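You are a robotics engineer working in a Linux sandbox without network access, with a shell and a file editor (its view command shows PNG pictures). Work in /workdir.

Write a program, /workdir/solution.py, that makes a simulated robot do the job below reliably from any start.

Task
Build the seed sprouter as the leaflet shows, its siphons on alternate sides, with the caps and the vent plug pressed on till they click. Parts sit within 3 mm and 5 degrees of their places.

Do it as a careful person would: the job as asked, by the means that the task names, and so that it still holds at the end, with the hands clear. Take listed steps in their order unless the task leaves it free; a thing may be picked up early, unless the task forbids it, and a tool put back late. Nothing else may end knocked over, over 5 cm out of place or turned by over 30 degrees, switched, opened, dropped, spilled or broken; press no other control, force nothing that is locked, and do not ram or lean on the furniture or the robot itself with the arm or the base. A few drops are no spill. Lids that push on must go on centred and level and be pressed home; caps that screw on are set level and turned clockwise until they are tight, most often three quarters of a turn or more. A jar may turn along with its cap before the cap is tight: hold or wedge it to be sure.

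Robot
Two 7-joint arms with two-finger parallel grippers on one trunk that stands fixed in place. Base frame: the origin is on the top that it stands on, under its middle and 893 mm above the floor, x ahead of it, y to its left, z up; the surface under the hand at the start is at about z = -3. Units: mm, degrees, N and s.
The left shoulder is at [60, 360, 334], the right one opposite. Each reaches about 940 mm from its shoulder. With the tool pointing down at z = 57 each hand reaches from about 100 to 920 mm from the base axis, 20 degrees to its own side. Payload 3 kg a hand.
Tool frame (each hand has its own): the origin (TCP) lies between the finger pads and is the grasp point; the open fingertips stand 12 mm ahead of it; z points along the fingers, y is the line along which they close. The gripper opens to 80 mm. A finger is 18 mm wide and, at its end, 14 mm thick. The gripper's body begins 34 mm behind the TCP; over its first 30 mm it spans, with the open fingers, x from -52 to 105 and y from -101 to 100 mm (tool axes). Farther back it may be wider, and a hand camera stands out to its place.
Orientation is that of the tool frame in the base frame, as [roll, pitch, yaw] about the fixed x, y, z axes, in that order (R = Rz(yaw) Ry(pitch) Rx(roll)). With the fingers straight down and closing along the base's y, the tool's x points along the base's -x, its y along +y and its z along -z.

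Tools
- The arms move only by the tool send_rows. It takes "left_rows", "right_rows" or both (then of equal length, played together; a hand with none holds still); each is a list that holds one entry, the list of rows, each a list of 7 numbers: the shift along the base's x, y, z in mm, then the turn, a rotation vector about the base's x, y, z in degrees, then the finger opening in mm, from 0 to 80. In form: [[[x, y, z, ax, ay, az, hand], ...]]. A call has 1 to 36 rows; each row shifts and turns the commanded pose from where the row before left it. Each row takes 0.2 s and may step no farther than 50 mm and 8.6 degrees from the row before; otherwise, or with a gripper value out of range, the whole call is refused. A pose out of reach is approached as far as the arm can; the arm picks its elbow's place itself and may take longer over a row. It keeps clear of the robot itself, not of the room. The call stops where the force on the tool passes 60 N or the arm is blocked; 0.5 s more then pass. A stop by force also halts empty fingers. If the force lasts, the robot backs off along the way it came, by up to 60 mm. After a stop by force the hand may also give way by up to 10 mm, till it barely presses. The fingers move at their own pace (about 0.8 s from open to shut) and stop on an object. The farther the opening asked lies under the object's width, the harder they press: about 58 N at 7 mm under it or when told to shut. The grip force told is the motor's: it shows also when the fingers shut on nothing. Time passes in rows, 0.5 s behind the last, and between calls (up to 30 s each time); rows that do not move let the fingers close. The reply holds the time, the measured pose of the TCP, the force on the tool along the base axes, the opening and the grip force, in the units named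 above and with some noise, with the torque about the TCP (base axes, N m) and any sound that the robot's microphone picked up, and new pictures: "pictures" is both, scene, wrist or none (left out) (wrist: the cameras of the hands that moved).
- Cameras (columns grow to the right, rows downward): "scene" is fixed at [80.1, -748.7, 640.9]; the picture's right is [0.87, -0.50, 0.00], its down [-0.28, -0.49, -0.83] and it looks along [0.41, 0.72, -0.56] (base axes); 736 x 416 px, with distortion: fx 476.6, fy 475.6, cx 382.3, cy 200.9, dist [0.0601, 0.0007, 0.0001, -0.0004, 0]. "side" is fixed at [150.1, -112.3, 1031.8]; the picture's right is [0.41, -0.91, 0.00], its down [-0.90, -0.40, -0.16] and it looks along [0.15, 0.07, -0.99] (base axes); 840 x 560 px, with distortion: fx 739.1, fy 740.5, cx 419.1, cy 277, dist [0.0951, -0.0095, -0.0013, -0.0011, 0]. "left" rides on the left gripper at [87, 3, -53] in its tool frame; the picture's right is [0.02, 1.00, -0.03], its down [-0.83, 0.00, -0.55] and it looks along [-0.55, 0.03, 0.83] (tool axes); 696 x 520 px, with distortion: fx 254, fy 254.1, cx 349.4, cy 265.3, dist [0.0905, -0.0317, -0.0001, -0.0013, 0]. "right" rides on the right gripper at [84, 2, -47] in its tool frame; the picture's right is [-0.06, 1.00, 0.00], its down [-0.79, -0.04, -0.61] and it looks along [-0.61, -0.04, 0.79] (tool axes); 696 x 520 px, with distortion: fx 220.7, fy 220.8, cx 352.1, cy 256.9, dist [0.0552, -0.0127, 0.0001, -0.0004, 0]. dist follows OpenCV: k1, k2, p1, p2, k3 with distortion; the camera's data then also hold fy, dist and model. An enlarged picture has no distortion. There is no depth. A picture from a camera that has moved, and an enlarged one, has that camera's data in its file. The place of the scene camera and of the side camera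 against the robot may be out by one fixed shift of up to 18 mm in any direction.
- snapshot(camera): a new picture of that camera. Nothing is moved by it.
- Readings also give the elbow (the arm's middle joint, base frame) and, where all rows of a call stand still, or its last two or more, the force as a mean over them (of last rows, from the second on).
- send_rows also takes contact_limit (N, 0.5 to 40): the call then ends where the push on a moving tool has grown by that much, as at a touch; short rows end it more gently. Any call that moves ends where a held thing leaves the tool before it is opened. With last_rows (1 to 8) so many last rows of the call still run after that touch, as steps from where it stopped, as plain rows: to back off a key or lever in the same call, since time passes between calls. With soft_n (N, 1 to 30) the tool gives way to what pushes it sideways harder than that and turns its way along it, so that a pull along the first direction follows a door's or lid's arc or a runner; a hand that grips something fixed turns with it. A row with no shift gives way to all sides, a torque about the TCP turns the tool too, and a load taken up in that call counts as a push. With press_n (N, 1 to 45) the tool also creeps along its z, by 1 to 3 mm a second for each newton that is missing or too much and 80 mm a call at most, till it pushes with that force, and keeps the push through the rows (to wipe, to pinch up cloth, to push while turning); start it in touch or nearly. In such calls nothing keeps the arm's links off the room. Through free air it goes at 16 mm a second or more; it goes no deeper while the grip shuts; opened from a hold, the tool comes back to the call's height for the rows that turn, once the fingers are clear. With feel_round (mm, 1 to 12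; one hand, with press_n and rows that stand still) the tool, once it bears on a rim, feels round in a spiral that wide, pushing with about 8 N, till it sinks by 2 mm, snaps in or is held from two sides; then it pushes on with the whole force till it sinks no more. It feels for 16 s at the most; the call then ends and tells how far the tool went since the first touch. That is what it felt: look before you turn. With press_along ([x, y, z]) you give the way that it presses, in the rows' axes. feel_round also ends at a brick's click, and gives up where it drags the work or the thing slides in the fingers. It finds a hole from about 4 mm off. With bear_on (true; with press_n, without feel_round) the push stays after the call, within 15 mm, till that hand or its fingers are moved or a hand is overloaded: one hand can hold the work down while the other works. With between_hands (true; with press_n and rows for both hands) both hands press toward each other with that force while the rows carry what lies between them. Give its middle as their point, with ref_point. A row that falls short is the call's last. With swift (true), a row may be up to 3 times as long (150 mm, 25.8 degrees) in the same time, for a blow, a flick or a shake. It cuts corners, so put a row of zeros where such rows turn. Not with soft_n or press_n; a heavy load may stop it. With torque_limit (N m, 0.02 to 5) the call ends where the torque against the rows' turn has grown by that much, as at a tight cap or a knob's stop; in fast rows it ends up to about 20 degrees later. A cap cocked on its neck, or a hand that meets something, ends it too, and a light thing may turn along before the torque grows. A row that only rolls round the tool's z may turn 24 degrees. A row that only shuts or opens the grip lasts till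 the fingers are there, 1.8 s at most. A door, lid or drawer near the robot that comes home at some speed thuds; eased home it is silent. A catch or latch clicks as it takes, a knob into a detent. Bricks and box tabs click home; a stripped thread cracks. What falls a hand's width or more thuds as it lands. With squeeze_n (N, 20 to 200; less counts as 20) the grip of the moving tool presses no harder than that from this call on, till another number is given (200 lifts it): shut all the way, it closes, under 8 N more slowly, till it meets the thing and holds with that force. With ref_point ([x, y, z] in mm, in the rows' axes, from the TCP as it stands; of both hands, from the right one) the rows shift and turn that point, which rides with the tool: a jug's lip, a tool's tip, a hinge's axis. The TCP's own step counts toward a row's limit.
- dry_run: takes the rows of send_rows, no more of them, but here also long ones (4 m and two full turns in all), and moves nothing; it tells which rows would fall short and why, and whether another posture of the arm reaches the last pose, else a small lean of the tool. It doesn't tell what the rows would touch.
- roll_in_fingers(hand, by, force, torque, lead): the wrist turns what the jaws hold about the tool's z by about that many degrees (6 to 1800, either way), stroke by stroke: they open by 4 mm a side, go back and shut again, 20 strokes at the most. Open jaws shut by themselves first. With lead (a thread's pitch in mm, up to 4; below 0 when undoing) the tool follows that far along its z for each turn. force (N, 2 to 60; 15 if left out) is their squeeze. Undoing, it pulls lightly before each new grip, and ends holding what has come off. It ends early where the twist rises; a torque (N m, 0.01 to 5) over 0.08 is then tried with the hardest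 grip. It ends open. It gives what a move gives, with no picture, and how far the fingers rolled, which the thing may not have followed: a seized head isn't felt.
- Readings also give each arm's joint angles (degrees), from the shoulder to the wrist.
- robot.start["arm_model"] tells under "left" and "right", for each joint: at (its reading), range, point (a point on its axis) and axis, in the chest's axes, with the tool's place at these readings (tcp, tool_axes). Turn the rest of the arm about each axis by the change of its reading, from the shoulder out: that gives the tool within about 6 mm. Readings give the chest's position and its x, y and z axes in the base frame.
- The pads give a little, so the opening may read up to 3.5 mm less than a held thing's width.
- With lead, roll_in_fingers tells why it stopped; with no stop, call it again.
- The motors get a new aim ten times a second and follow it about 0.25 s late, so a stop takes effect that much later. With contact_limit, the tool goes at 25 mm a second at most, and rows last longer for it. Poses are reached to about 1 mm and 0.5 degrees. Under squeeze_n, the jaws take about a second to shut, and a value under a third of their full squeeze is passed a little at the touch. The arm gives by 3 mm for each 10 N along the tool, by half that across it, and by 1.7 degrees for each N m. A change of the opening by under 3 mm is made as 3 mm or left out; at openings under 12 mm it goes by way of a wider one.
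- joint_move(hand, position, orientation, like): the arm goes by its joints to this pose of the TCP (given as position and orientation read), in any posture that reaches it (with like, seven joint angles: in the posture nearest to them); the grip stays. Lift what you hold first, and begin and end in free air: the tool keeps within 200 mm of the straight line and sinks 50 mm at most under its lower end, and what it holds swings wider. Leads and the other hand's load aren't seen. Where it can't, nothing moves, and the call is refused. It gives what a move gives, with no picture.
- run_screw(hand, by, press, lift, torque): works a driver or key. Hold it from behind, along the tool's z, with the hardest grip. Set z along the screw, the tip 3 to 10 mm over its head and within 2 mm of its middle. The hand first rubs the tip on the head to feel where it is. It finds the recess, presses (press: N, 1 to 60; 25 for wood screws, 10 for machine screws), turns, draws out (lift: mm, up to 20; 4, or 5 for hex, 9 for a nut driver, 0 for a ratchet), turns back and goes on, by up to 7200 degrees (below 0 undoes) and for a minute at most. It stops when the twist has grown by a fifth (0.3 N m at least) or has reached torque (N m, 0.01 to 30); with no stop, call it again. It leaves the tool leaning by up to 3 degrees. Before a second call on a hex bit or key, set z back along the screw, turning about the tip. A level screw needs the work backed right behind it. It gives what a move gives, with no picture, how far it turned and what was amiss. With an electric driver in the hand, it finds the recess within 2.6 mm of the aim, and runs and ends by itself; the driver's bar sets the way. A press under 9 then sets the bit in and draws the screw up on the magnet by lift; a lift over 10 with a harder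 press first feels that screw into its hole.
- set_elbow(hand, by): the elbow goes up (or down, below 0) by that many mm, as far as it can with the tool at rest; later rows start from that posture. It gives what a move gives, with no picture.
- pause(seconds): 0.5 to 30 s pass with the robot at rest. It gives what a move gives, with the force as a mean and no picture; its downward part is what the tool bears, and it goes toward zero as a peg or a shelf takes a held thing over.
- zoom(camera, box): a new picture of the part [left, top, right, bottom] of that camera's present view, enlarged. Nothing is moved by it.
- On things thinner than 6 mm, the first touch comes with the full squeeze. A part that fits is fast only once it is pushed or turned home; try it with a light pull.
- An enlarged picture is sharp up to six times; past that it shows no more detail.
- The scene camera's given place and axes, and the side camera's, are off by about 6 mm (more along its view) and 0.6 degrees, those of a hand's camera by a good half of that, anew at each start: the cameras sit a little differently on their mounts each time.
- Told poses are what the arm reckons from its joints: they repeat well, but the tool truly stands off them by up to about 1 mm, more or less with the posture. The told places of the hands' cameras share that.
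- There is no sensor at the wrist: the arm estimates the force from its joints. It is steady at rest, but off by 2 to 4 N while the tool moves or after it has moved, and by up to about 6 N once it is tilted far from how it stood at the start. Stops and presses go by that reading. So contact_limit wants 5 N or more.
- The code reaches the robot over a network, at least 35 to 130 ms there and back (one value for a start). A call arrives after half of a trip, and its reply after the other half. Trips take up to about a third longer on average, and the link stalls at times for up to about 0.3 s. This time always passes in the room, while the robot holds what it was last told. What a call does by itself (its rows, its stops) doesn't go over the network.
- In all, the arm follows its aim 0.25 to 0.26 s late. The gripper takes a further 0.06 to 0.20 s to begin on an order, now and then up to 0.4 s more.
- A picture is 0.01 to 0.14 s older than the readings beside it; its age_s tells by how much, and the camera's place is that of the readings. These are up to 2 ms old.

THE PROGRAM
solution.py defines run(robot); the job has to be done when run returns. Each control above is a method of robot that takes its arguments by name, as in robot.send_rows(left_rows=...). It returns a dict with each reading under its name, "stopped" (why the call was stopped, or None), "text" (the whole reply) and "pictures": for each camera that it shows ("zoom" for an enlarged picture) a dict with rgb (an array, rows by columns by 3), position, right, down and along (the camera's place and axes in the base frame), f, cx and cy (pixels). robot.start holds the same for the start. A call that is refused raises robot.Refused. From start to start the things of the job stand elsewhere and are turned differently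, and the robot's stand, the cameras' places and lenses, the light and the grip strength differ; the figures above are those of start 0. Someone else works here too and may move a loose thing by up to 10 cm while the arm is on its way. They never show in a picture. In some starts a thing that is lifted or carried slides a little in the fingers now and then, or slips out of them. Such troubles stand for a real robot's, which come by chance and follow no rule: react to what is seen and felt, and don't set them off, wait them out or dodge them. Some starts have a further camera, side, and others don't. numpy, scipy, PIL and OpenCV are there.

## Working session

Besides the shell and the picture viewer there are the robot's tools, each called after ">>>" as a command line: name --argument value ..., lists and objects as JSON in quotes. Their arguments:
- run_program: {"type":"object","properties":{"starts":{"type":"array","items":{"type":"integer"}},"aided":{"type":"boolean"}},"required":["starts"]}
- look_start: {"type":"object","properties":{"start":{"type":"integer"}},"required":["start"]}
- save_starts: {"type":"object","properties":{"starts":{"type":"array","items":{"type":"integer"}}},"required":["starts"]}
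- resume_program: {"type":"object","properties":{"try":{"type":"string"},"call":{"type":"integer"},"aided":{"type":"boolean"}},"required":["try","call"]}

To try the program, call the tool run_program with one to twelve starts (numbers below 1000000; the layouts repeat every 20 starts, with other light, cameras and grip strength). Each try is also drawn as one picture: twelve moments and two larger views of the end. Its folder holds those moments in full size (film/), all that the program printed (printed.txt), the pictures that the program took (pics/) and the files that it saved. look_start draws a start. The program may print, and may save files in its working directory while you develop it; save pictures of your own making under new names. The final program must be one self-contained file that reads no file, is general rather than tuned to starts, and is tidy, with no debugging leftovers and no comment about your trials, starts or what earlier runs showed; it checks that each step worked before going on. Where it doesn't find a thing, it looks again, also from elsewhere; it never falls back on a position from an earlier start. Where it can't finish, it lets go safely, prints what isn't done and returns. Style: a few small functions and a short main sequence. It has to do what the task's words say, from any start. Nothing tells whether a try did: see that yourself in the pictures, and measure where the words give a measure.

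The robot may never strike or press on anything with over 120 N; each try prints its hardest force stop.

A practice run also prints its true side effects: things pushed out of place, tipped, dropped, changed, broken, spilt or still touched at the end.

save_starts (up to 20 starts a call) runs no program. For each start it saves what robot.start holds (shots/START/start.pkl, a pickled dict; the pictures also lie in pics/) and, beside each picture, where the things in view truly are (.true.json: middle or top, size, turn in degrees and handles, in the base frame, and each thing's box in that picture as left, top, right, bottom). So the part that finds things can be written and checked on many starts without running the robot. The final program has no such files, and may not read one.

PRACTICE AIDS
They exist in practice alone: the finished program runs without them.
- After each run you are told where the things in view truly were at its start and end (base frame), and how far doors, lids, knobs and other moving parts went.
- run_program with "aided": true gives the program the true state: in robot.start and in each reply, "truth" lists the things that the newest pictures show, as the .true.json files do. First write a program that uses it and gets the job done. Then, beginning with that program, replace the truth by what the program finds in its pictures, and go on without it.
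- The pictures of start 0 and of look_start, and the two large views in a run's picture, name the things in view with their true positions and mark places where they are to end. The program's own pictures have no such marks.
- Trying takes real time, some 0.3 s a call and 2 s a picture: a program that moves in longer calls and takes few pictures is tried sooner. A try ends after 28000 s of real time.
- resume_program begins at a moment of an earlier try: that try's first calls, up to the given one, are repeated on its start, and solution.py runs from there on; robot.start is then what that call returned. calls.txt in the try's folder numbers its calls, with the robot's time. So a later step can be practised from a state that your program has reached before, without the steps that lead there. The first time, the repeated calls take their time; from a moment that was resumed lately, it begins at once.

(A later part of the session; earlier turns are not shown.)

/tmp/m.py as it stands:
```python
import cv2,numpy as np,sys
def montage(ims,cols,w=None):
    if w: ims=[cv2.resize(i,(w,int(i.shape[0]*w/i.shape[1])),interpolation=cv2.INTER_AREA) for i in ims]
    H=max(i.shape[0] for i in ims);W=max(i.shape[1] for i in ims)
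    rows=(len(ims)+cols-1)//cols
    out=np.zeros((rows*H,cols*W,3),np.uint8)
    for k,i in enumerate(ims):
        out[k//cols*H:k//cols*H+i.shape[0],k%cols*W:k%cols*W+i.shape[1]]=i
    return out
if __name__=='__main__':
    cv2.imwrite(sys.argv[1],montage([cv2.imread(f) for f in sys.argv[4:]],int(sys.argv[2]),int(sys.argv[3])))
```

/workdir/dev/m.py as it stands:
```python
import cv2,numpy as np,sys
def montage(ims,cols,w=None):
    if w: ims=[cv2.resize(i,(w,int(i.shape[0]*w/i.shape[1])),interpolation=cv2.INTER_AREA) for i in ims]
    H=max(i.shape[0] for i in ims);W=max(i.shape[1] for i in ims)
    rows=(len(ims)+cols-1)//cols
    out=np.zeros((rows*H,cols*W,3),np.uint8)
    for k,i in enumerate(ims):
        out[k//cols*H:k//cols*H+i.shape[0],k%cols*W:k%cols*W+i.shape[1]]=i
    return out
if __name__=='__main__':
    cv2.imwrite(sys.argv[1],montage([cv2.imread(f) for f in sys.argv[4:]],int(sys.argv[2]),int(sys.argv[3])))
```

View /tmp/sc.png

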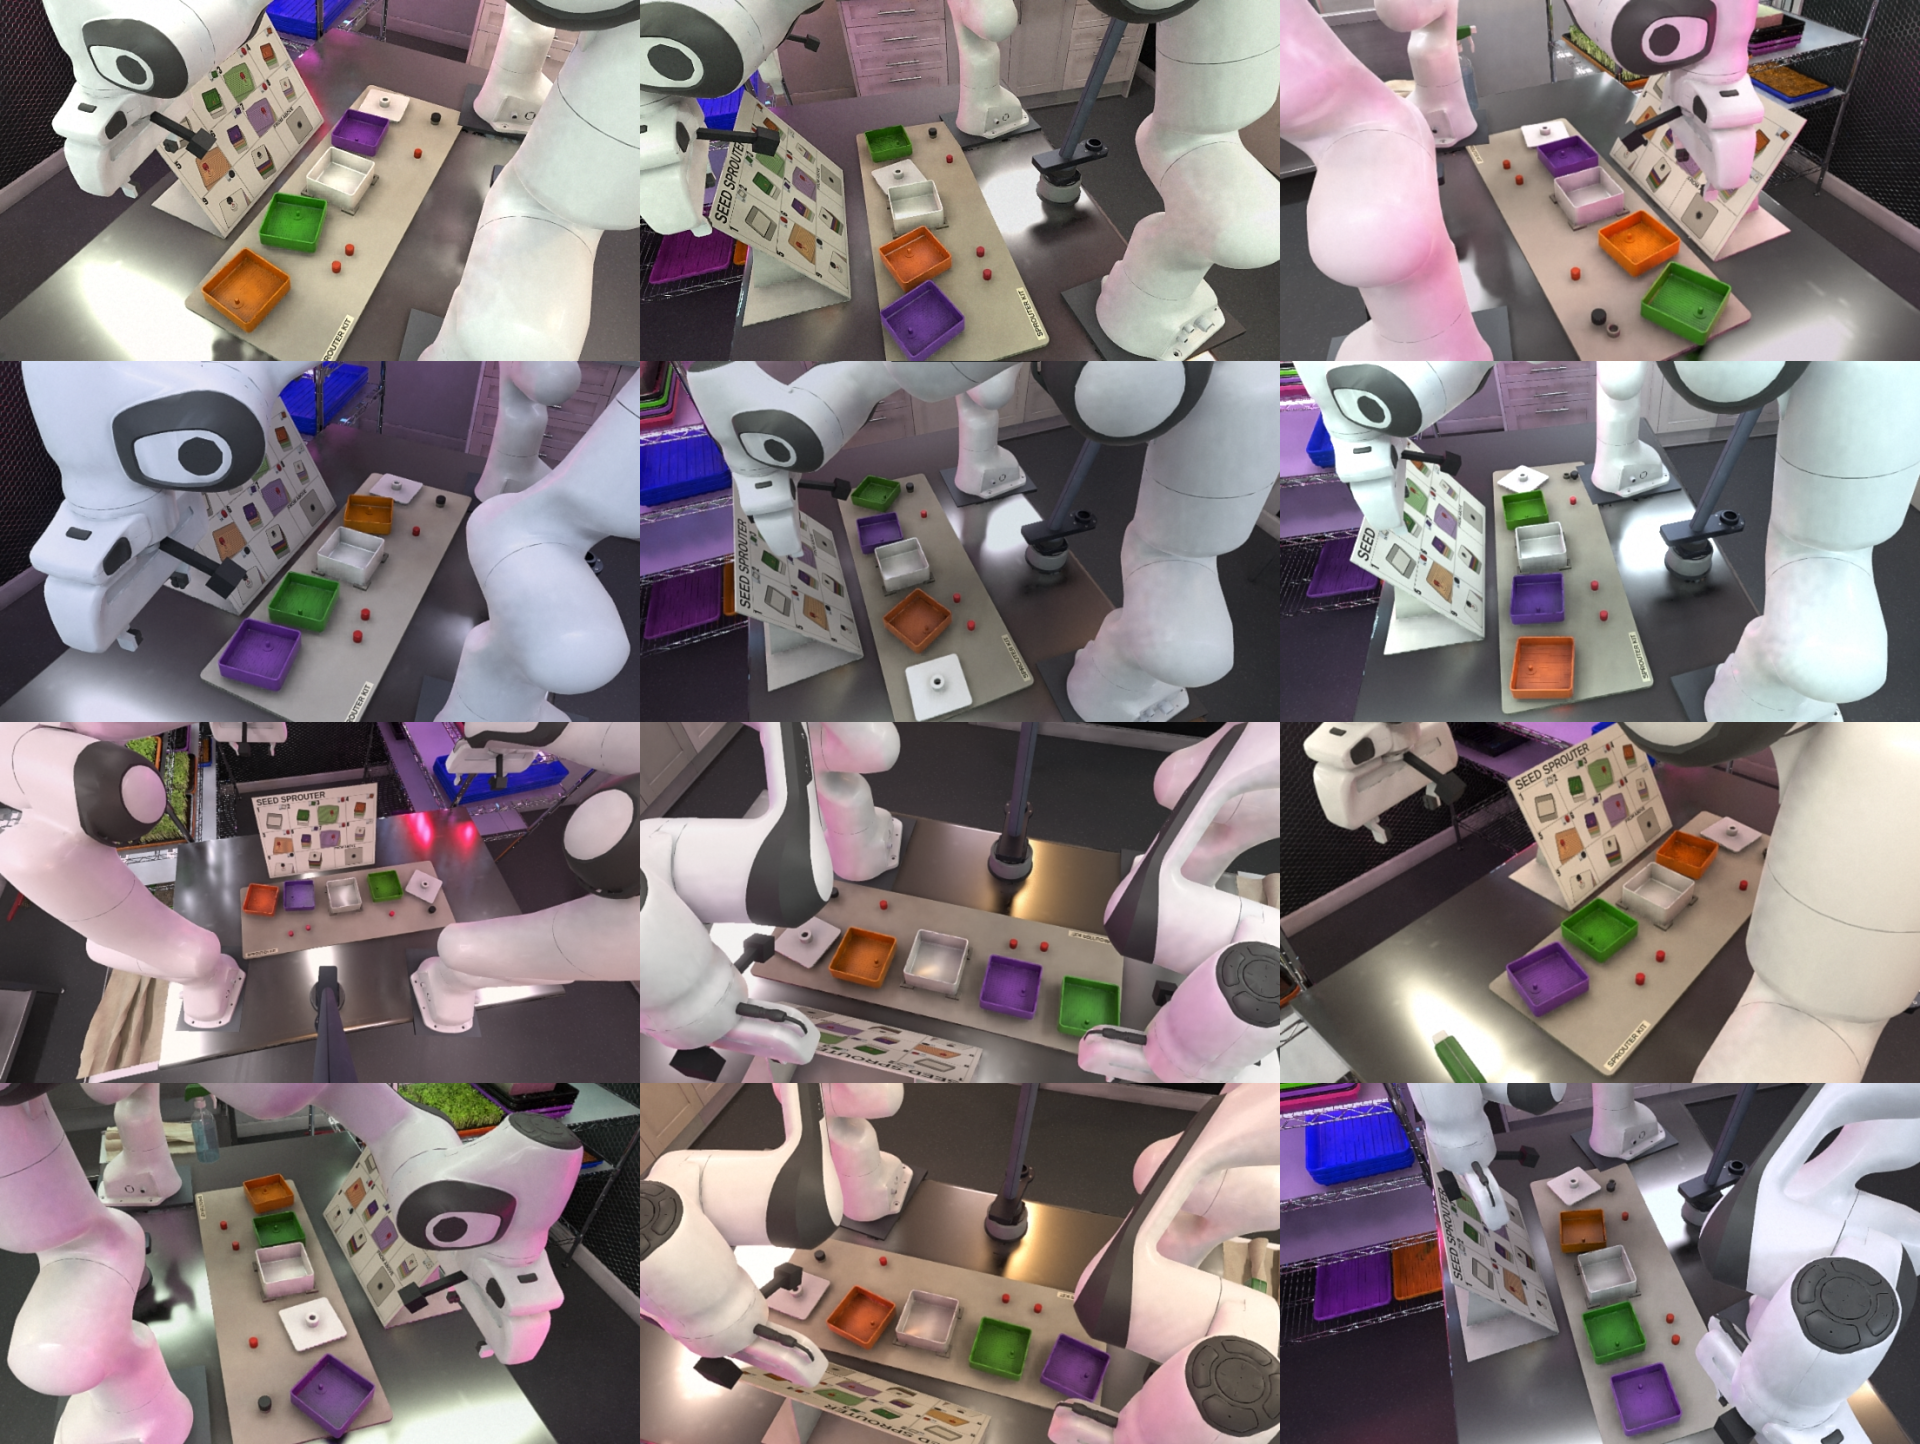

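View /tmp/sd.png

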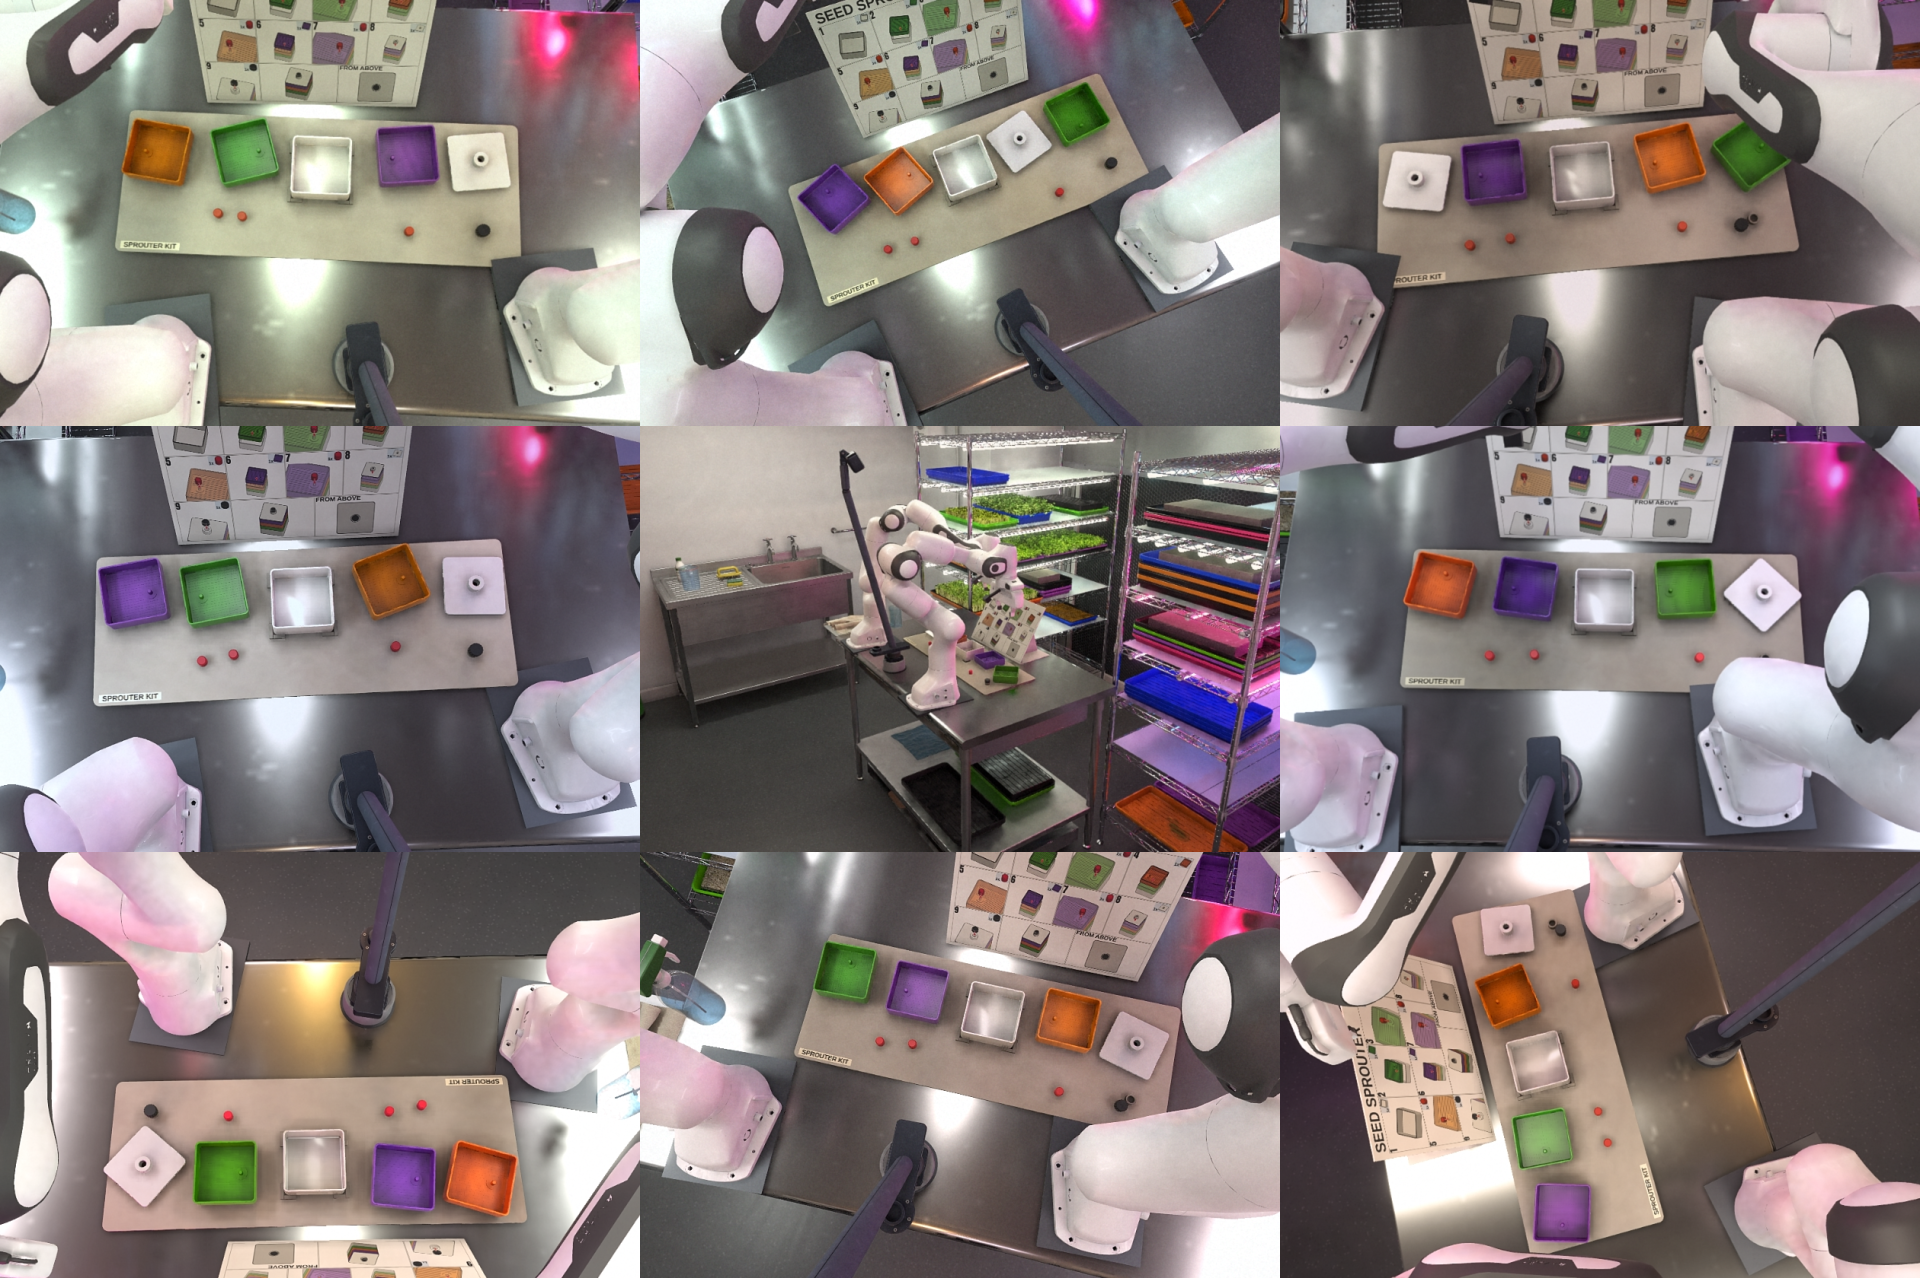

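```bash
cd /workdir; cat > /tmp/a.py <<'E'
import pickle,json,glob
for s in range(4,20):
    d=pickle.load(open(f'shots/{s}/start.pkl','rb'))
    print('==',s,d['left_position'],d['left_orientation'],d['right_position'],d['right_orientation'],list(d['pictures']))
    seen=set()
    for f in glob.glob(f'shots/{s}/pics/*.true.json'):
        for t in json.load(open(f))['things']:
            t.pop('box',None)
            seen.add(' '.join(str(v) for v in t.values()).replace('.0',''))
    for k in sorted(seen): print('  ',k)
E
python3 /tmp/a.py | cut -c1-160 | grep -v -E "tray|rack|shelf|sink"
```

```text
== 4 [444.1, 503.9, 317.3] [-180.0, 0.0, 180.0] [593.7, -70.1, 304.6] [179.9, 0.1, 180.0] ['scene', 'right', 'left', 'side']
   drip dish [356, 29, 29] [109, 109, 50] -99 0 [4, 54]
   misting bottle [342, 601, 111] [98, 72, 229] 161 0 [-4, 225]
   misting bottle trigger [371, 591, 181] [[377, 589, 175]] turns [0.32, 0.95, 0] [367, 593, 199] -0 [0, 20]
   siphon cap [243, -119, 13] [17, 17, 18] -86 0 [4, 22]
   siphon cap [286, 225, 13] [17, 17, 18] -23 0 [4, 22]
   siphon cap [287, 168, 13] [17, 17, 18] -132 0 [4, 22]
   sprouter kit board [327, 33, 6] [753, 278, 19] -99 0 [-4, 15]
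   sprouter leaflet [579, 13, 127] [414, 190, 262] -99 0 [-4, 258]
   sprouter lid [325, -285, 18] [107, 107, 27] -102 0 [4, 31]
   sprouting tier [360, -135, 23] [109, 109, 37] -80 0 [4, 41]
   sprouting tier [404, 180, 23] [109, 109, 37] 90 0 [4, 41]
   sprouting tier [431, 321, 23] [109, 109, 37] -90 0 [4, 41]
   vent plug [207, -254, 17] [24, 24, 22] -99 0 [6, 29]
== 5 [538.8, 17.3, 277.7] [-180.0, 0.0, -180.0] [357.9, -377.5, 331.9] [-180.0, 0.0, 180.0] ['scene', 'right', 'left', 'side']
   drip dish [362, -68, 28] [109, 109, 49] -87 0 [3, 53]
   siphon cap [257, 141, 12] [17, 17, 18] -70 0 [3, 21]
   siphon cap [262, -248, 12] [17, 17, 18] -44 0 [3, 21]
   siphon cap [264, 61, 12] [17, 17, 18] -55 0 [3, 21]
   sprouter kit board [332, -69, 5] [752, 277, 19] -87 0 [-5, 14]
   sprouter leaflet [596, -64, 123] [404, 185, 255] -86 0 [-5, 250]
   sprouter lid [363, 247, 17] [107, 107, 27] 179 0 [3, 30]
   sprouting tier [364, 97, 22] [109, 109, 37] 121 0 [3, 40]
   sprouting tier [373, -369, 22] [109, 109, 37] 141 0 [3, 40]
   sprouting tier [394, -200, 22] [109, 109, 37] 88 0 [3, 40]
   vent plug [272, -374, 16] [24, 24, 22] -87 0 [5, 28]
== 6 [546.8, -1.7, 288.2] [-180.0, 0.0, -180.0] [488.0, -482.1, 316.5] [-180.0, 0.0, 180.0] ['scene', 'right', 'left', 'side']
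   drip dish [324, -116, 24] [107, 107, 49] -95 0 [0, 49]
   siphon cap [207, -283, 9] [17, 17, 18] -96 0 [0, 17]
   siphon cap [233, 19, 9] [17, 17, 18] 23 0 [0, 17]
   siphon cap [237, 101, 9] [17, 17, 18] 0 0 [0, 17]
   sprouter kit board [295, -114, 1] [742, 273, 19] -95 0 [-8, 11]
   sprouter leaflet [552, -138, 123] [415, 190, 262] -96 0 [-8, 254]
   sprouter lid [320, -415, 13] [105, 105, 26] -141 0 [0, 26]
   sprouting tier [338, -268, 18] [107, 107, 36] 89 0 [0, 36]
   sprouting tier [358, 27, 18] [107, 107, 36] 78 0 [0, 36]
   sprouting tier [376, 186, 18] [107, 107, 36] -16 0 [0, 36]
   vent plug [176, -390, 11] [23, 23, 22] 115 0 [0, 22]
== 7 [656.8, 225.9, 353.5] [179.9, 0.0, 180.0] [555.6, -410.8, 338.5] [179.9, 0.1, 179.9] ['scene', 'right', 'left', 'side']
   siphon cap [200, 126, 14] [17, 17, 18] -76 0 [5, 22]
   siphon cap [222, 68, 14] [17, 17, 18] 47 0 [5, 22]
   siphon cap [280, -225, 14] [17, 17, 18] 10 0 [5, 22]
   sprouter leaflet [554, 38, 126] [410, 188, 259] -80 0 [-3, 256]
   sprouter lid [393, -353, 18] [106, 106, 26] -120 0 [5, 31]
   sprouting tier [321, 238, 23] [107, 107, 36] 83 0 [5, 41]
   sprouting tier [341, 105, 23] [107, 107, 36] 94 0 [5, 41]
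   sprouting tier [384, -205, 23] [107, 107, 36] 100 0 [5, 41]
   vent plug [294, -366, 18] [23, 23, 22] -80 0 [7, 29]
== 8 [550.0, 238.3, 249.1] [180.0, 0.0, 180.0] [636.3, -250.3, 340.4] [-180.0, 0.0, -180.0] ['scene', 'right', 'left', 'side']
   misting bottle [242, 460, 108] [98, 72, 229] 167 0 [-7, 222]
   misting bottle trigger [271, 453, 178] [[278, 452, 172]] turns [0.22, 0.98, 0] [267, 454, 196] -0 [0, 20]
   siphon cap [189, -262, 10] [17, 17, 18] -164 0 [1, 19]
   siphon cap [225, 104, 10] [17, 17, 18] -69 0 [1, 19]
   siphon cap [232, 39, 10] [17, 17, 18] -21 0 [1, 19]
   sprouter leaflet [549, -191, 122] [406, 186, 256] -92 0 [-7, 250]
   sprouter lid [309, -395, 14] [105, 105, 26] -108 0 [1, 28]
   sprouting tier [333, -257, 19] [107, 107, 36] 86 0 [1, 37]
   sprouting tier [338, 48, 19] [107, 107, 36] 87 0 [1, 37]
   sprouting tier [353, 198, 19] [107, 107, 36] 0 0 [1, 37]
   vent plug [183, -381, 12] [23, 23, 22] -162 0 [1, 23]
== 9 [607.8, 240.4, 334.6] [180.0, 0.0, 180.0] [575.0, -245.0, 355.8] [180.0, 0.0, 179.9] ['scene', 'right', 'left', 'side']
   drip dish [359, -114, 26] [110, 110, 50] -100 0 [2, 51]
   misting bottle [362, 458, 108] [98, 72, 229] 160 0 [-6, 222]
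   siphon cap [213, -245, 10] [17, 17, 18] 7 0 [2, 19]
   siphon cap [289, 30, 10] [17, 17, 18] -69 0 [2, 19]
   siphon cap [299, 97, 10] [17, 17, 18] 87 0 [2, 19]
   sprouter leaflet [564, -220, 120] [400, 183, 252] -100 0 [-6, 246]
   sprouter lid [297, -421, 15] [108, 108, 27] 71 0 [2, 28]
   sprouting tier [357, -276, 20] [110, 110, 37] -3 0 [2, 38]
   sprouting tier [416, 33, 20] [110, 110, 37] 75 0 [2, 38]
   sprouting tier [439, 182, 20] [110, 110, 37] 63 0 [2, 38]
   vent plug [191, -369, 13] [24, 24, 22] -99 0 [2, 24]
== 10 [555.5, 71.1, 296.3] [180.0, 0.0, -179.9] [540.3, -436.9, 250.7] [-180.0, 0.0, -180.0] ['scene', 'right', 'left', 'side']
   drip dish [347, -66, 24] [109, 109, 50] -88 0 [-1, 48]
   siphon cap [230, 137, 8] [17, 17, 18] 36 0 [-1, 17]
   siphon cap [251, 54, 8] [17, 17, 18] 134 0 [-1, 17]
   siphon cap [254, -235, 8] [17, 17, 18] -55 0 [-1, 17]
   sprouter kit board [318, -67, 0] [753, 278, 19] -88 0 [-9, 10]
   sprouter leaflet [593, -43, 114] [390, 179, 247] -85 0 [-9, 237]
   sprouter lid [377, -212, 12] [107, 107, 27] 100 0 [-1, 26]
   sprouting tier [358, 66, 17] [109, 109, 37] 95 0 [-1, 35]
   sprouting tier [359, 233, 17] [109, 109, 37] 101 0 [-1, 35]
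   sprouting tier [374, -381, 17] [109, 109, 37] 127 0 [-1, 35]
   vent plug [256, -372, 12] [24, 24, 22] -88 0 [1, 23]
== 11 [554.2, 318.9, 309.9] [180.0, 0.0, -179.9] [614.9, -144.1, 354.3] [-180.0, 0.0, -180.0] ['scene', 'right', 'left', 'side']
   drip dish [334, -61, 26] [108, 108, 49] -83 0 [1, 50]
   misting bottle trigger [197, 485, 177] [[204, 485, 172]] turns [06, 1, 0] [193, 486, 196] -0 [0, 20]
   siphon cap [208, 145, 10] [17, 17, 18] 8 0 [1, 19]
   siphon cap [211, 71, 10] [17, 17, 18] -151 0 [1, 19]
   siphon cap [222, -229, 10] [17, 17, 18] 110 0 [1, 19]
   sprouter leaflet [565, -61, 117] [393, 180, 248] -87 0 [-7, 241]
   sprouter lid [371, -364, 14] [106, 106, 26] 90 0 [1, 27]
   sprouting tier [319, 252, 19] [108, 108, 36] 84 0 [1, 37]
   sprouting tier [334, 101, 19] [108, 108, 36] 95 0 [1, 37]
   sprouting tier [375, -197, 19] [108, 108, 36] 83 0 [1, 37]
   vent plug [267, -369, 14] [23, 23, 22] -83 0 [3, 25]
== 12 [372.7, 534.6, 315.2] [-180.0, 0.0, -180.0] [517.2, 5.2, 293.0] [-179.9, 0.0, 179.9] ['scene', 'right', 'left', 'side']
   drip dish [317, 67, 25] [108, 108, 49] -102 0 [0, 50]
   misting bottle [338, 639, 107] [98, 72, 229] 158 0 [-7, 221]
   misting bottle trigger [366, 628, 177] [[372, 625, 172]] turns [0.38, 0.93, 0] [362, 630, 196] -0 [0, 20]
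   siphon cap [184, -79, 9] [17, 17, 18] 96 0 [0, 18]
   siphon cap [250, 226, 9] [17, 17, 18] -99 0 [0, 18]
   siphon cap [268, 274, 9] [17, 17, 18] -90 0 [0, 18]
   sprouter kit board [288, 74, 2] [747, 275, 19] -102 0 [-7, 11]
   sprouter leaflet [527, -89, 124] [417, 191, 264] -100 0 [-7, 256]
   sprouter lid [248, -241, 14] [106, 106, 27] -172 0 [0, 27]
   sprouting tier [303, -79, 19] [108, 108, 36] 66 0 [0, 37]
   sprouting tier [374, 200, 19] [108, 108, 36] 79 0 [0, 37]
   sprouting tier [391, 351, 19] [108, 108, 36] -103 0 [0, 37]
   vent plug [168, -182, 12] [24, 24, 22] -29 0 [0, 23]
== 13 [553.0, 341.8, 269.2] [-180.0, 0.0, -180.0] [617.2, -83.9, 321.5] [-180.0, 0.0, -179.9] ['scene', 'right', 'left', 'side']
   drip dish [341, -45, 25] [108, 108, 49] -83 0 [1, 50]
   misting bottle trigger [203, 500, 177] [[210, 499, 172]] turns [05, 1, 0] [199, 500, 196] -0 [0, 20]
   siphon cap [210, 150, 9] [17, 17, 18] -58 0 [1, 18]
   siphon cap [229, 76, 9] [17, 17, 18] 119 0 [1, 18]
   siphon cap [251, -220, 9] [17, 17, 18] 121 0 [1, 18]
   sprouter kit board [312, -49, 2] [746, 275, 19] -83 0 [-7, 11]
   sprouter leaflet [551, 54, 119] [400, 184, 253] -83 0 [-7, 246]
   sprouter lid [375, -199, 14] [106, 106, 26] 97 0 [1, 27]
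   sprouting tier [333, 255, 19] [108, 108, 36] 103 0 [1, 37]
   sprouting tier [352, 113, 19] [108, 108, 36] 110 0 [1, 37]
   sprouting tier [413, -338, 19] [108, 108, 36] 62 0 [1, 37]
   vent plug [257, -369, 12] [24, 24, 22] -170 0 [1, 23]
== 14 [447.3, 480.2, 356.4] [-180.0, 0.0, -180.0] [483.4, 32.3, 343.0] [179.9, -0.1, 179.9] ['scene', 'right', 'left', 'side']
   drip dish [370, 117, 27] [108, 108, 49] -103 0 [2, 51]
   misting bottle [404, 688, 109] [98, 72, 229] 157 0 [-6, 223]
   misting bottle trigger [432, 676, 179] [[438, 674, 173]] turns [0.4, 0.92, 0] [428, 678, 197] -0 [0, 20]
   siphon cap [251, -14, 11] [17, 17, 18] 137 0 [2, 20]
   siphon cap [300, 265, 11] [17, 17, 18] -36 0 [2, 20]
   siphon cap [311, 322, 11] [17, 17, 18] -107 0 [2, 20]
   sprouter kit board [342, 124, 4] [743, 274, 19] -103 0 [-6, 13]
   sprouter leaflet [596, 54, 124] [412, 189, 260] -107 0 [-6, 254]
   sprouter lid [328, -180, 15] [106, 106, 26] 132 0 [2, 29]
   sprouting tier [366, -21, 20] [108, 108, 36] 83 0 [2, 38]
   sprouting tier [418, 241, 20] [108, 108, 36] -10 0 [2, 38]
   sprouting tier [467, 400, 20] [108, 108, 36] 85 0 [2, 38]
   vent plug [222, -135, 13] [23, 23, 22] -89 0 [2, 24]
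== 15 [549.9, 357.1, 263.0] [180.0, 0.0, -180.0] [531.0, -62.0, 348.3] [180.0, 0.0, -180.0] ['scene', 'right', 'left', 'side']
   drip dish [368, -32, 30] [110, 110, 50] -81 0 [6, 55]
   misting bottle [180, 509, 112] [98, 72, 229] 179 0 [-2, 226]
   misting bottle trigger [210, 508, 182] [[217, 508, 177]] turns [02, 1, 0] [206, 508, 201] -0 [0, 20]
   siphon cap [245, 99, 14] [17, 17, 18] -28 0 [6, 23]
   siphon cap [249, 144, 14] [17, 17, 18] -35 0 [6, 23]
   siphon cap [313, -193, 14] [17, 17, 18] -5 0 [6, 23]
   sprouter kit board [338, -37, 7] [758, 279, 19] -81 0 [-2, 16]
   sprouter leaflet [608, -39, 126] [408, 187, 258] -85 0 [-2, 255]
   sprouter lid [420, -179, 19] [108, 108, 27] -17 0 [6, 32]
   sprouting tier [325, 276, 24] [110, 110, 37] 93 0 [6, 42]
   sprouting tier [358, 128, 24] [110, 110, 37] -27 0 [6, 42]
   sprouting tier [418, -351, 24] [110, 110, 37] 174 0 [6, 42]
   vent plug [312, -349, 19] [24, 24, 22] -81 0 [8, 30]
== 16 [592.3, 170.5, 279.7] [180.0, 0.0, -179.9] [494.1, -280.2, 339.1] [-179.9, 0.1, 179.9] ['scene', 'right', 'left', 'side']
   drip dish [345, -89, 27] [108, 108, 49] -90 0 [2, 51]
   siphon cap [240, 121, 11] [17, 17, 18] -80 0 [2, 20]
   siphon cap [251, 52, 11] [17, 17, 18] -13 0 [2, 20]
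   siphon cap [261, -238, 11] [17, 17, 18] -77 0 [2, 20]
   sprouter kit board [316, -89, 4] [743, 274, 19] -90 0 [-5, 13]
   sprouter leaflet [576, -154, 125] [411, 189, 260] -93 0 [-5, 254]
   sprouter lid [364, -377, 16] [106, 106, 26] -13 0 [2, 29]
   sprouting tier [367, 188, 21] [108, 108, 36] 88 0 [2, 39]
   sprouting tier [368, 60, 21] [108, 108, 36] 84 0 [2, 39]
   sprouting tier [373, -228, 21] [108, 108, 36] -101 0 [2, 39]
   vent plug [222, -370, 13] [23, 23, 22] 48 0 [2, 24]
== 17 [587.6, 142.3, 273.3] [-180.0, 0.0, -180.0] [498.8, -328.8, 350.8] [-179.9, -0.1, 179.9] ['scene', 'right', 'left', 'side']
   drip dish [356, -107, 26] [110, 110, 50] -90 0 [1, 51]
   misting bottle trigger [283, 451, 177] [[289, 450, 172]] turns [0.17, 0.99, 0] [279, 452, 196] -0 [0, 20]
   siphon cap [257, 73, 10] [17, 17, 18] -167 0 [1, 19]
   siphon cap [261, 30, 10] [17, 17, 18] 154 0 [1, 19]
   siphon cap [265, -245, 10] [17, 17, 18] 50 0 [1, 19]
   sprouter leaflet [578, -63, 118] [397, 182, 251] -90 0 [-7, 244]
   sprouter lid [377, -420, 14] [108, 108, 27] -89 0 [1, 28]
   sprouting tier [365, 201, 19] [110, 110, 37] -104 0 [1, 38]
   sprouting tier [367, -275, 19] [110, 110, 37] -27 0 [1, 38]
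   sprouting tier [370, 53, 19] [110, 110, 37] 65 0 [1, 38]
   vent plug [252, -411, 14] [24, 24, 22] -90 0 [3, 25]
== 18 [588.9, 162.2, 354.1] [180.0, 0.0, -180.0] [604.1, -271.5, 295.2] [180.0, 0.0, -179.9] ['scene', 'right', 'left', 'side']
   drip dish [335, -57, 31] [108, 108, 49] -82 0 [7, 56]
   siphon cap [211, 105, 16] [17, 17, 18] -55 0 [7, 25]
   siphon cap [212, 72, 16] [17, 17, 18] 140 0 [7, 25]
   siphon cap [263, -227, 16] [17, 17, 18] -16 0 [7, 25]
   sprouter leaflet [579, -32, 131] [416, 191, 263] -83 0 [-1, 262]
   sprouter lid [382, -359, 20] [106, 106, 26] -1 0 [7, 33]
   sprouting tier [311, 241, 25] [108, 108, 36] 98 0 [7, 43]
   sprouting tier [335, 87, 25] [108, 108, 36] -172 0 [7, 43]
   sprouting tier [378, -225, 25] [108, 108, 36] 179 0 [7, 43]
   vent plug [251, -353, 18] [23, 23, 22] 37 0 [7, 29]
== 19 [622.1, 162.0, 285.8] [180.0, 0.0, 180.0] [500.8, -287.0, 324.0] [-179.9, 0.0, -179.9] ['scene', 'right', 'left', 'side']
   drip dish [334, -93, 25] [107, 107, 49] -87 0 [1, 49]
   siphon cap [221, 106, 9] [17, 17, 18] 64 0 [1, 18]
   siphon cap [237, 34, 9] [17, 17, 18] 104 0 [1, 18]
   siphon cap [238, -276, 9] [17, 17, 18] 131 0 [1, 18]
   sprouter kit board [305, -95, 2] [740, 273, 19] -87 0 [-7, 11]
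   sprouter leaflet [569, -32, 116] [391, 179, 247] -90 0 [-7, 240]
   sprouter lid [340, -401, 14] [105, 105, 26] -70 0 [1, 27]
   sprouting tier [341, 215, 19] [107, 107, 36] 77 0 [1, 37]
   sprouting tier [352, 58, 19] [107, 107, 36] 95 0 [1, 37]
   sprouting tier [365, -257, 19] [107, 107, 36] -102 0 [1, 37]
   vent plug [248, -396, 14] [23, 23, 22] -87 0 [3, 24]
```

>>> look_start --start 1

```text
clock: 0.0
left_position: [549.3, 319.9, 264.4]
left_orientation: [-180.0, -0.1, -180.0]
left_force: [0.0, 0.0, 0.0]
left_torque: [0.0, 0.0, 0.0]
left_grip_width: 80.0
left_gripper_force: 0.1
left_joint angles: [5.1, -4.7, -0.4, 134.8, -0.1, 50.0, 4.8]
left_elbow: [116.0, 356.0, 656.0]
right_position: [597.9, -220.4, 310.0]
right_orientation: [179.9, 0.1, -180.0]
right_force: [0.0, 0.0, 0.0]
right_torque: [0.0, 0.0, 0.0]
right_grip_width: 80.0
right_gripper_force: 0.0
right_joint angles: [10.0, 2.6, 4.6, 118.8, -0.2, 58.6, 14.7]
right_elbow: [153.9, -337.1, 646.2]
chest position: [0.1, -0.1, 334.0]
chest axes: [[1.0, 0.0, 0.0], [0.0, 1.0, 0.0], [0.0, 0.0, 1.0]]
pictures: runs/002_start1/pics/000_scene.png, runs/002_start1/pics/000_right.png, runs/002_start1/pics/000_left.png, runs/002_start1/pics/000_side.png
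```

View /workdir/runs/002_start1/pics/000_side.png

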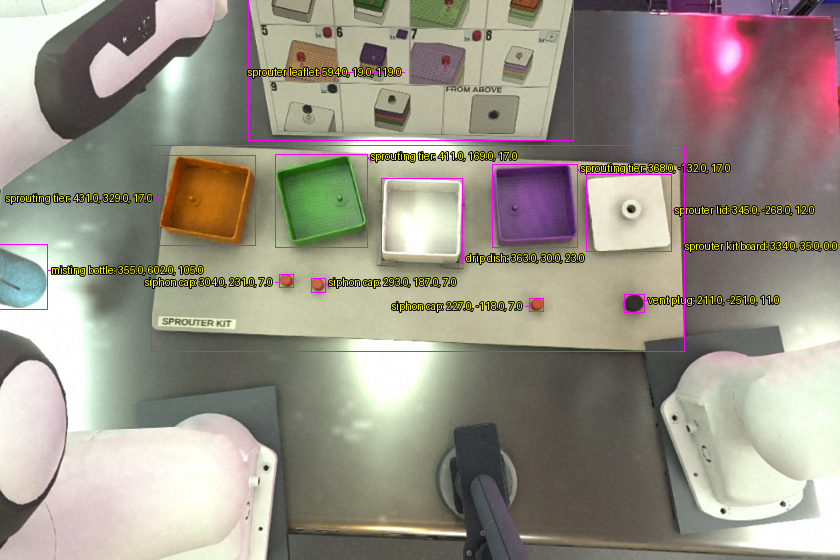

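```bash
cd /workdir; python3 dev/m.py /tmp/sd.png 3 640 $(for i in 10 11 12 13 14 15 16 17 18 19; do echo shots/$i/pics/000_side.png; done) shots/13/pics/000_scene.png shots/14/pics/000_scene.png
```

```text
(no output)
```

View /tmp/sd.png

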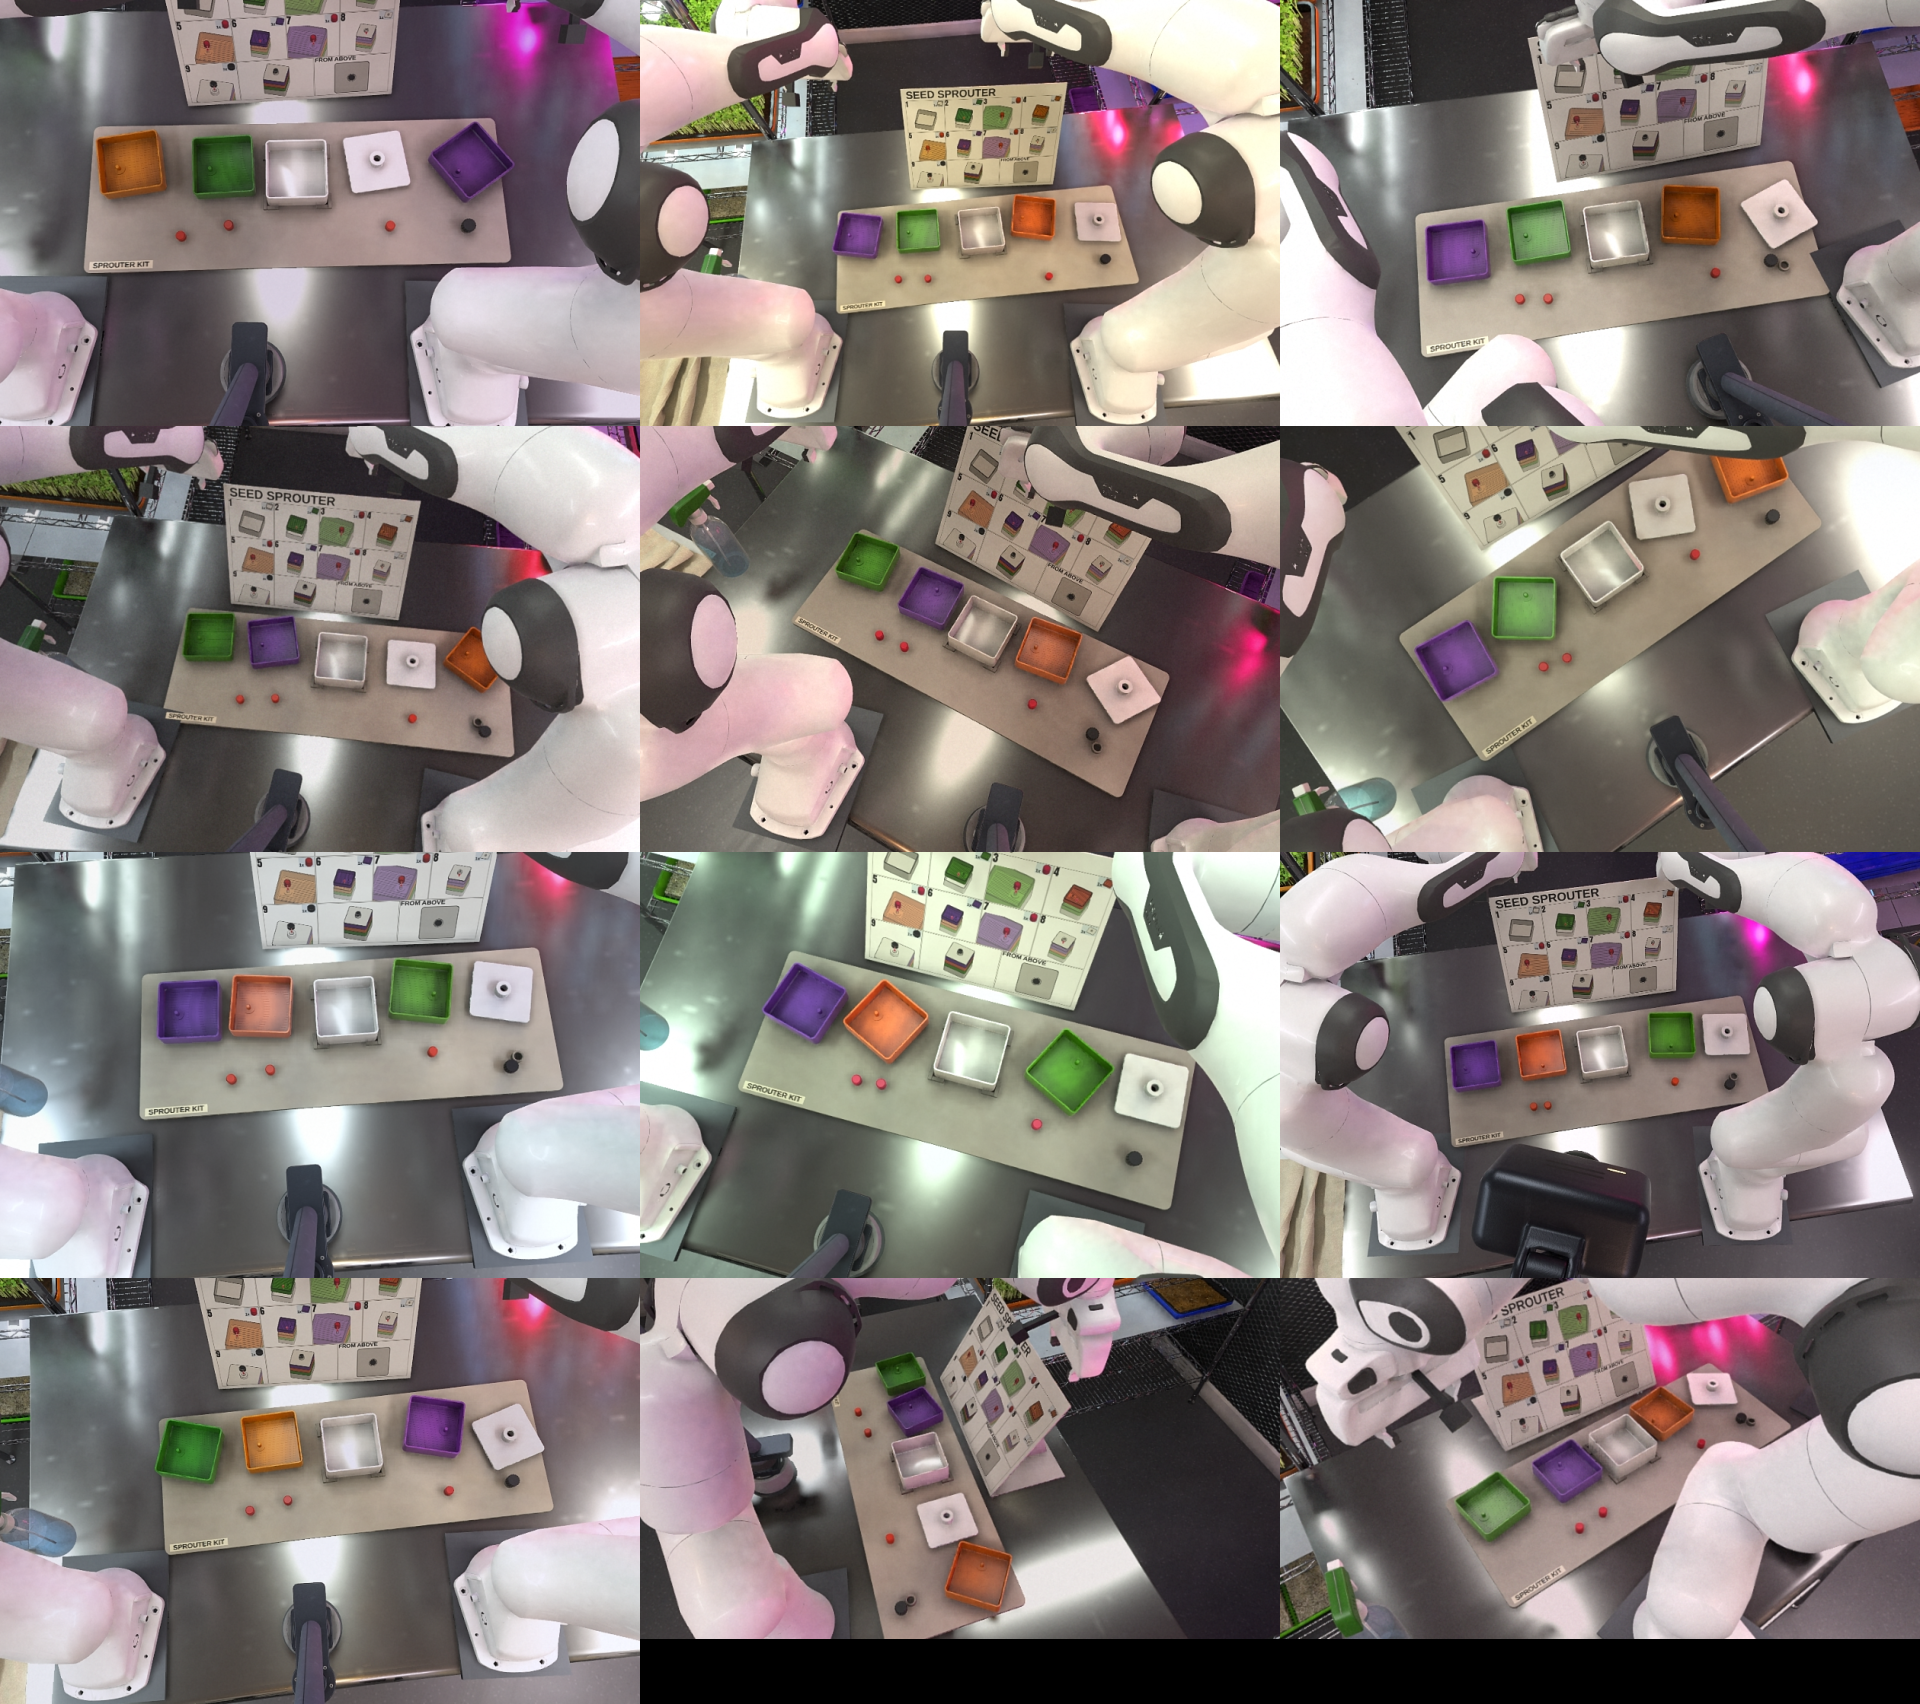

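```bash
cd /workdir; cat > solution.py <<'E'
import numpy as np
def run(robot):
    print([m for m in dir(robot) if not m.startswith('_')])
    r=robot.zoom(camera='side',box=[280,60,560,260]); print(r['text']); print({k:(v if k!='rgb' else v.shape) for k,v in r['pictures']['zoom'].items()})
    robot.zoom(camera='side',box=[290,90,430,190])
    robot.zoom(camera='side',box=[410,100,550,200])
    robot.zoom(camera='side',box=[290,145,430,245])
    robot.zoom(camera='side',box=[400,155,540,255])
    robot.zoom(camera='scene',box=[250,80,400,260])
    robot.zoom(camera='scene',box=[270,170,390,260])
    robot.zoom(camera='scene',box=[270,240,400,320])
    robot.zoom(camera='scene',box=[280,290,440,400])
E
```

```text
(no output)
```

>>> run_program --starts '[13]' --aided true

```text
start 13: the program ran to its end; ended at 1 s after 9 calls; force stops 0; side effects: none; picture: runs/003_start13/film.png
truly, at the start (base frame, mm): sprouting tier middle [333.0, 255.0, 19.0], turned 103.0 degrees; sprouting tier middle [413.0, -338.0, 19.0], turned 62.0 degrees; sprouting tier middle [352.0, 113.0, 19.0], turned 110.0 degrees; sprouter lid middle [375.0, -199.0, 14.0], turned 97.0 degrees; siphon cap middle [210.0, 150.0, 9.0], turned -58.0 degrees; siphon cap middle [229.0, 76.0, 9.0], turned 119.0 degrees; siphon cap middle [251.0, -220.0, 9.0], turned 121.0 degrees; vent plug middle [257.0, -369.0, 12.0], turned -170.0 degrees; sprouter leaflet middle [551.0, 54.0, 119.0], turned -83.0 degrees; misting bottle trigger middle [203.0, 500.0, 177.0], turned to -0.0 degrees (shut 0.0, open 20.0); drip dish middle [341.0, -45.0, 25.0], turned -83.0 degrees; sprouter kit board middle [312.0, -49.0, 2.0], turned -83.0 degrees
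truly, at the end (base frame, mm): sprouting tier middle [333.0, 255.0, 19.0], turned 103.0 degrees; sprouting tier middle [413.0, -338.0, 19.0], turned 62.0 degrees; sprouting tier middle [352.0, 113.0, 19.0], turned 110.0 degrees; sprouter lid middle [375.0, -199.0, 14.0], turned 97.0 degrees; siphon cap middle [210.0, 150.0, 9.0], turned -58.0 degrees; siphon cap middle [229.0, 76.0, 9.0], turned 119.0 degrees; siphon cap middle [251.0, -220.0, 9.0], turned 121.0 degrees; vent plug middle [257.0, -369.0, 12.0], turned -170.0 degrees; sprouter leaflet middle [551.0, 54.0, 119.0], turned -83.0 degrees; misting bottle trigger middle [203.0, 500.0, 177.0], turned to -0.0 degrees (shut 0.0, open 20.0); drip dish middle [341.0, -45.0, 25.0], turned -83.0 degrees; sprouter kit board middle [312.0, -49.0, 2.0], turned -83.0 degrees
truly, parts that move: misting bottle trigger turns from 0 (shut) to 20 (open) degrees: -0 at the start, -0 to -0 on the way, -0 at the end
['Refused', 'start']
2.85 times; it has an f, cx and cy of its own
{'position': array([ -54.7,  -91. , 1024.4]), 'right': array([ 0.2219, -0.9751,  0.    ]), 'down': array([-0.8943, -0.2035, -0.3986]), 'along': array([ 0.3887,  0.0884, -0.9171]), 'f': 1821.4, 'cx': 417.9, 'cy': 623.6, 'age_s': 0.033, 'rgb': (564, 840, 3)}
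```

```bash
cd /workdir; ls -R runs/003_start13; cat runs/003_start13/calls.txt; python3 dev/m.py /tmp/z.png 2 840 runs/003_start13/pics/00[1-5]*.png runs/003_start13/pics/00[7-9]*.png
```

```text
runs/003_start13:
calls.txt
film
film.png
pics
printed.txt
solution.py

runs/003_start13/film:
00_0s.png
01_0s.png
02_0s.png
03_0s.png
04_0s.png
05_0s.png
06_1s.png
07_1s.png
08_1s.png
09_1s.png
10_1s.png
11_1s.png

runs/003_start13/pics:
000_left.json
000_left.png
000_right.json
000_right.png
000_scene.json
000_scene.png
000_side.json
000_side.png
001_zoom.json
001_zoom.png
002_zoom.json
002_zoom.png
003_zoom.json
003_zoom.png
004_zoom.json
004_zoom.png
005_zoom.json
005_zoom.png
006_zoom.json
006_zoom.png
007_zoom.json
007_zoom.png
008_zoom.json
008_zoom.png
009_zoom.json
009_zoom.png
1 0.1 s zoom
2 0.2 s zoom
3 0.3 s zoom
4 0.4 s zoom
5 0.6 s zoom
6 0.7 s zoom
7 0.8 s zoom
8 0.9 s zoom
9 1.0 s zoom
```

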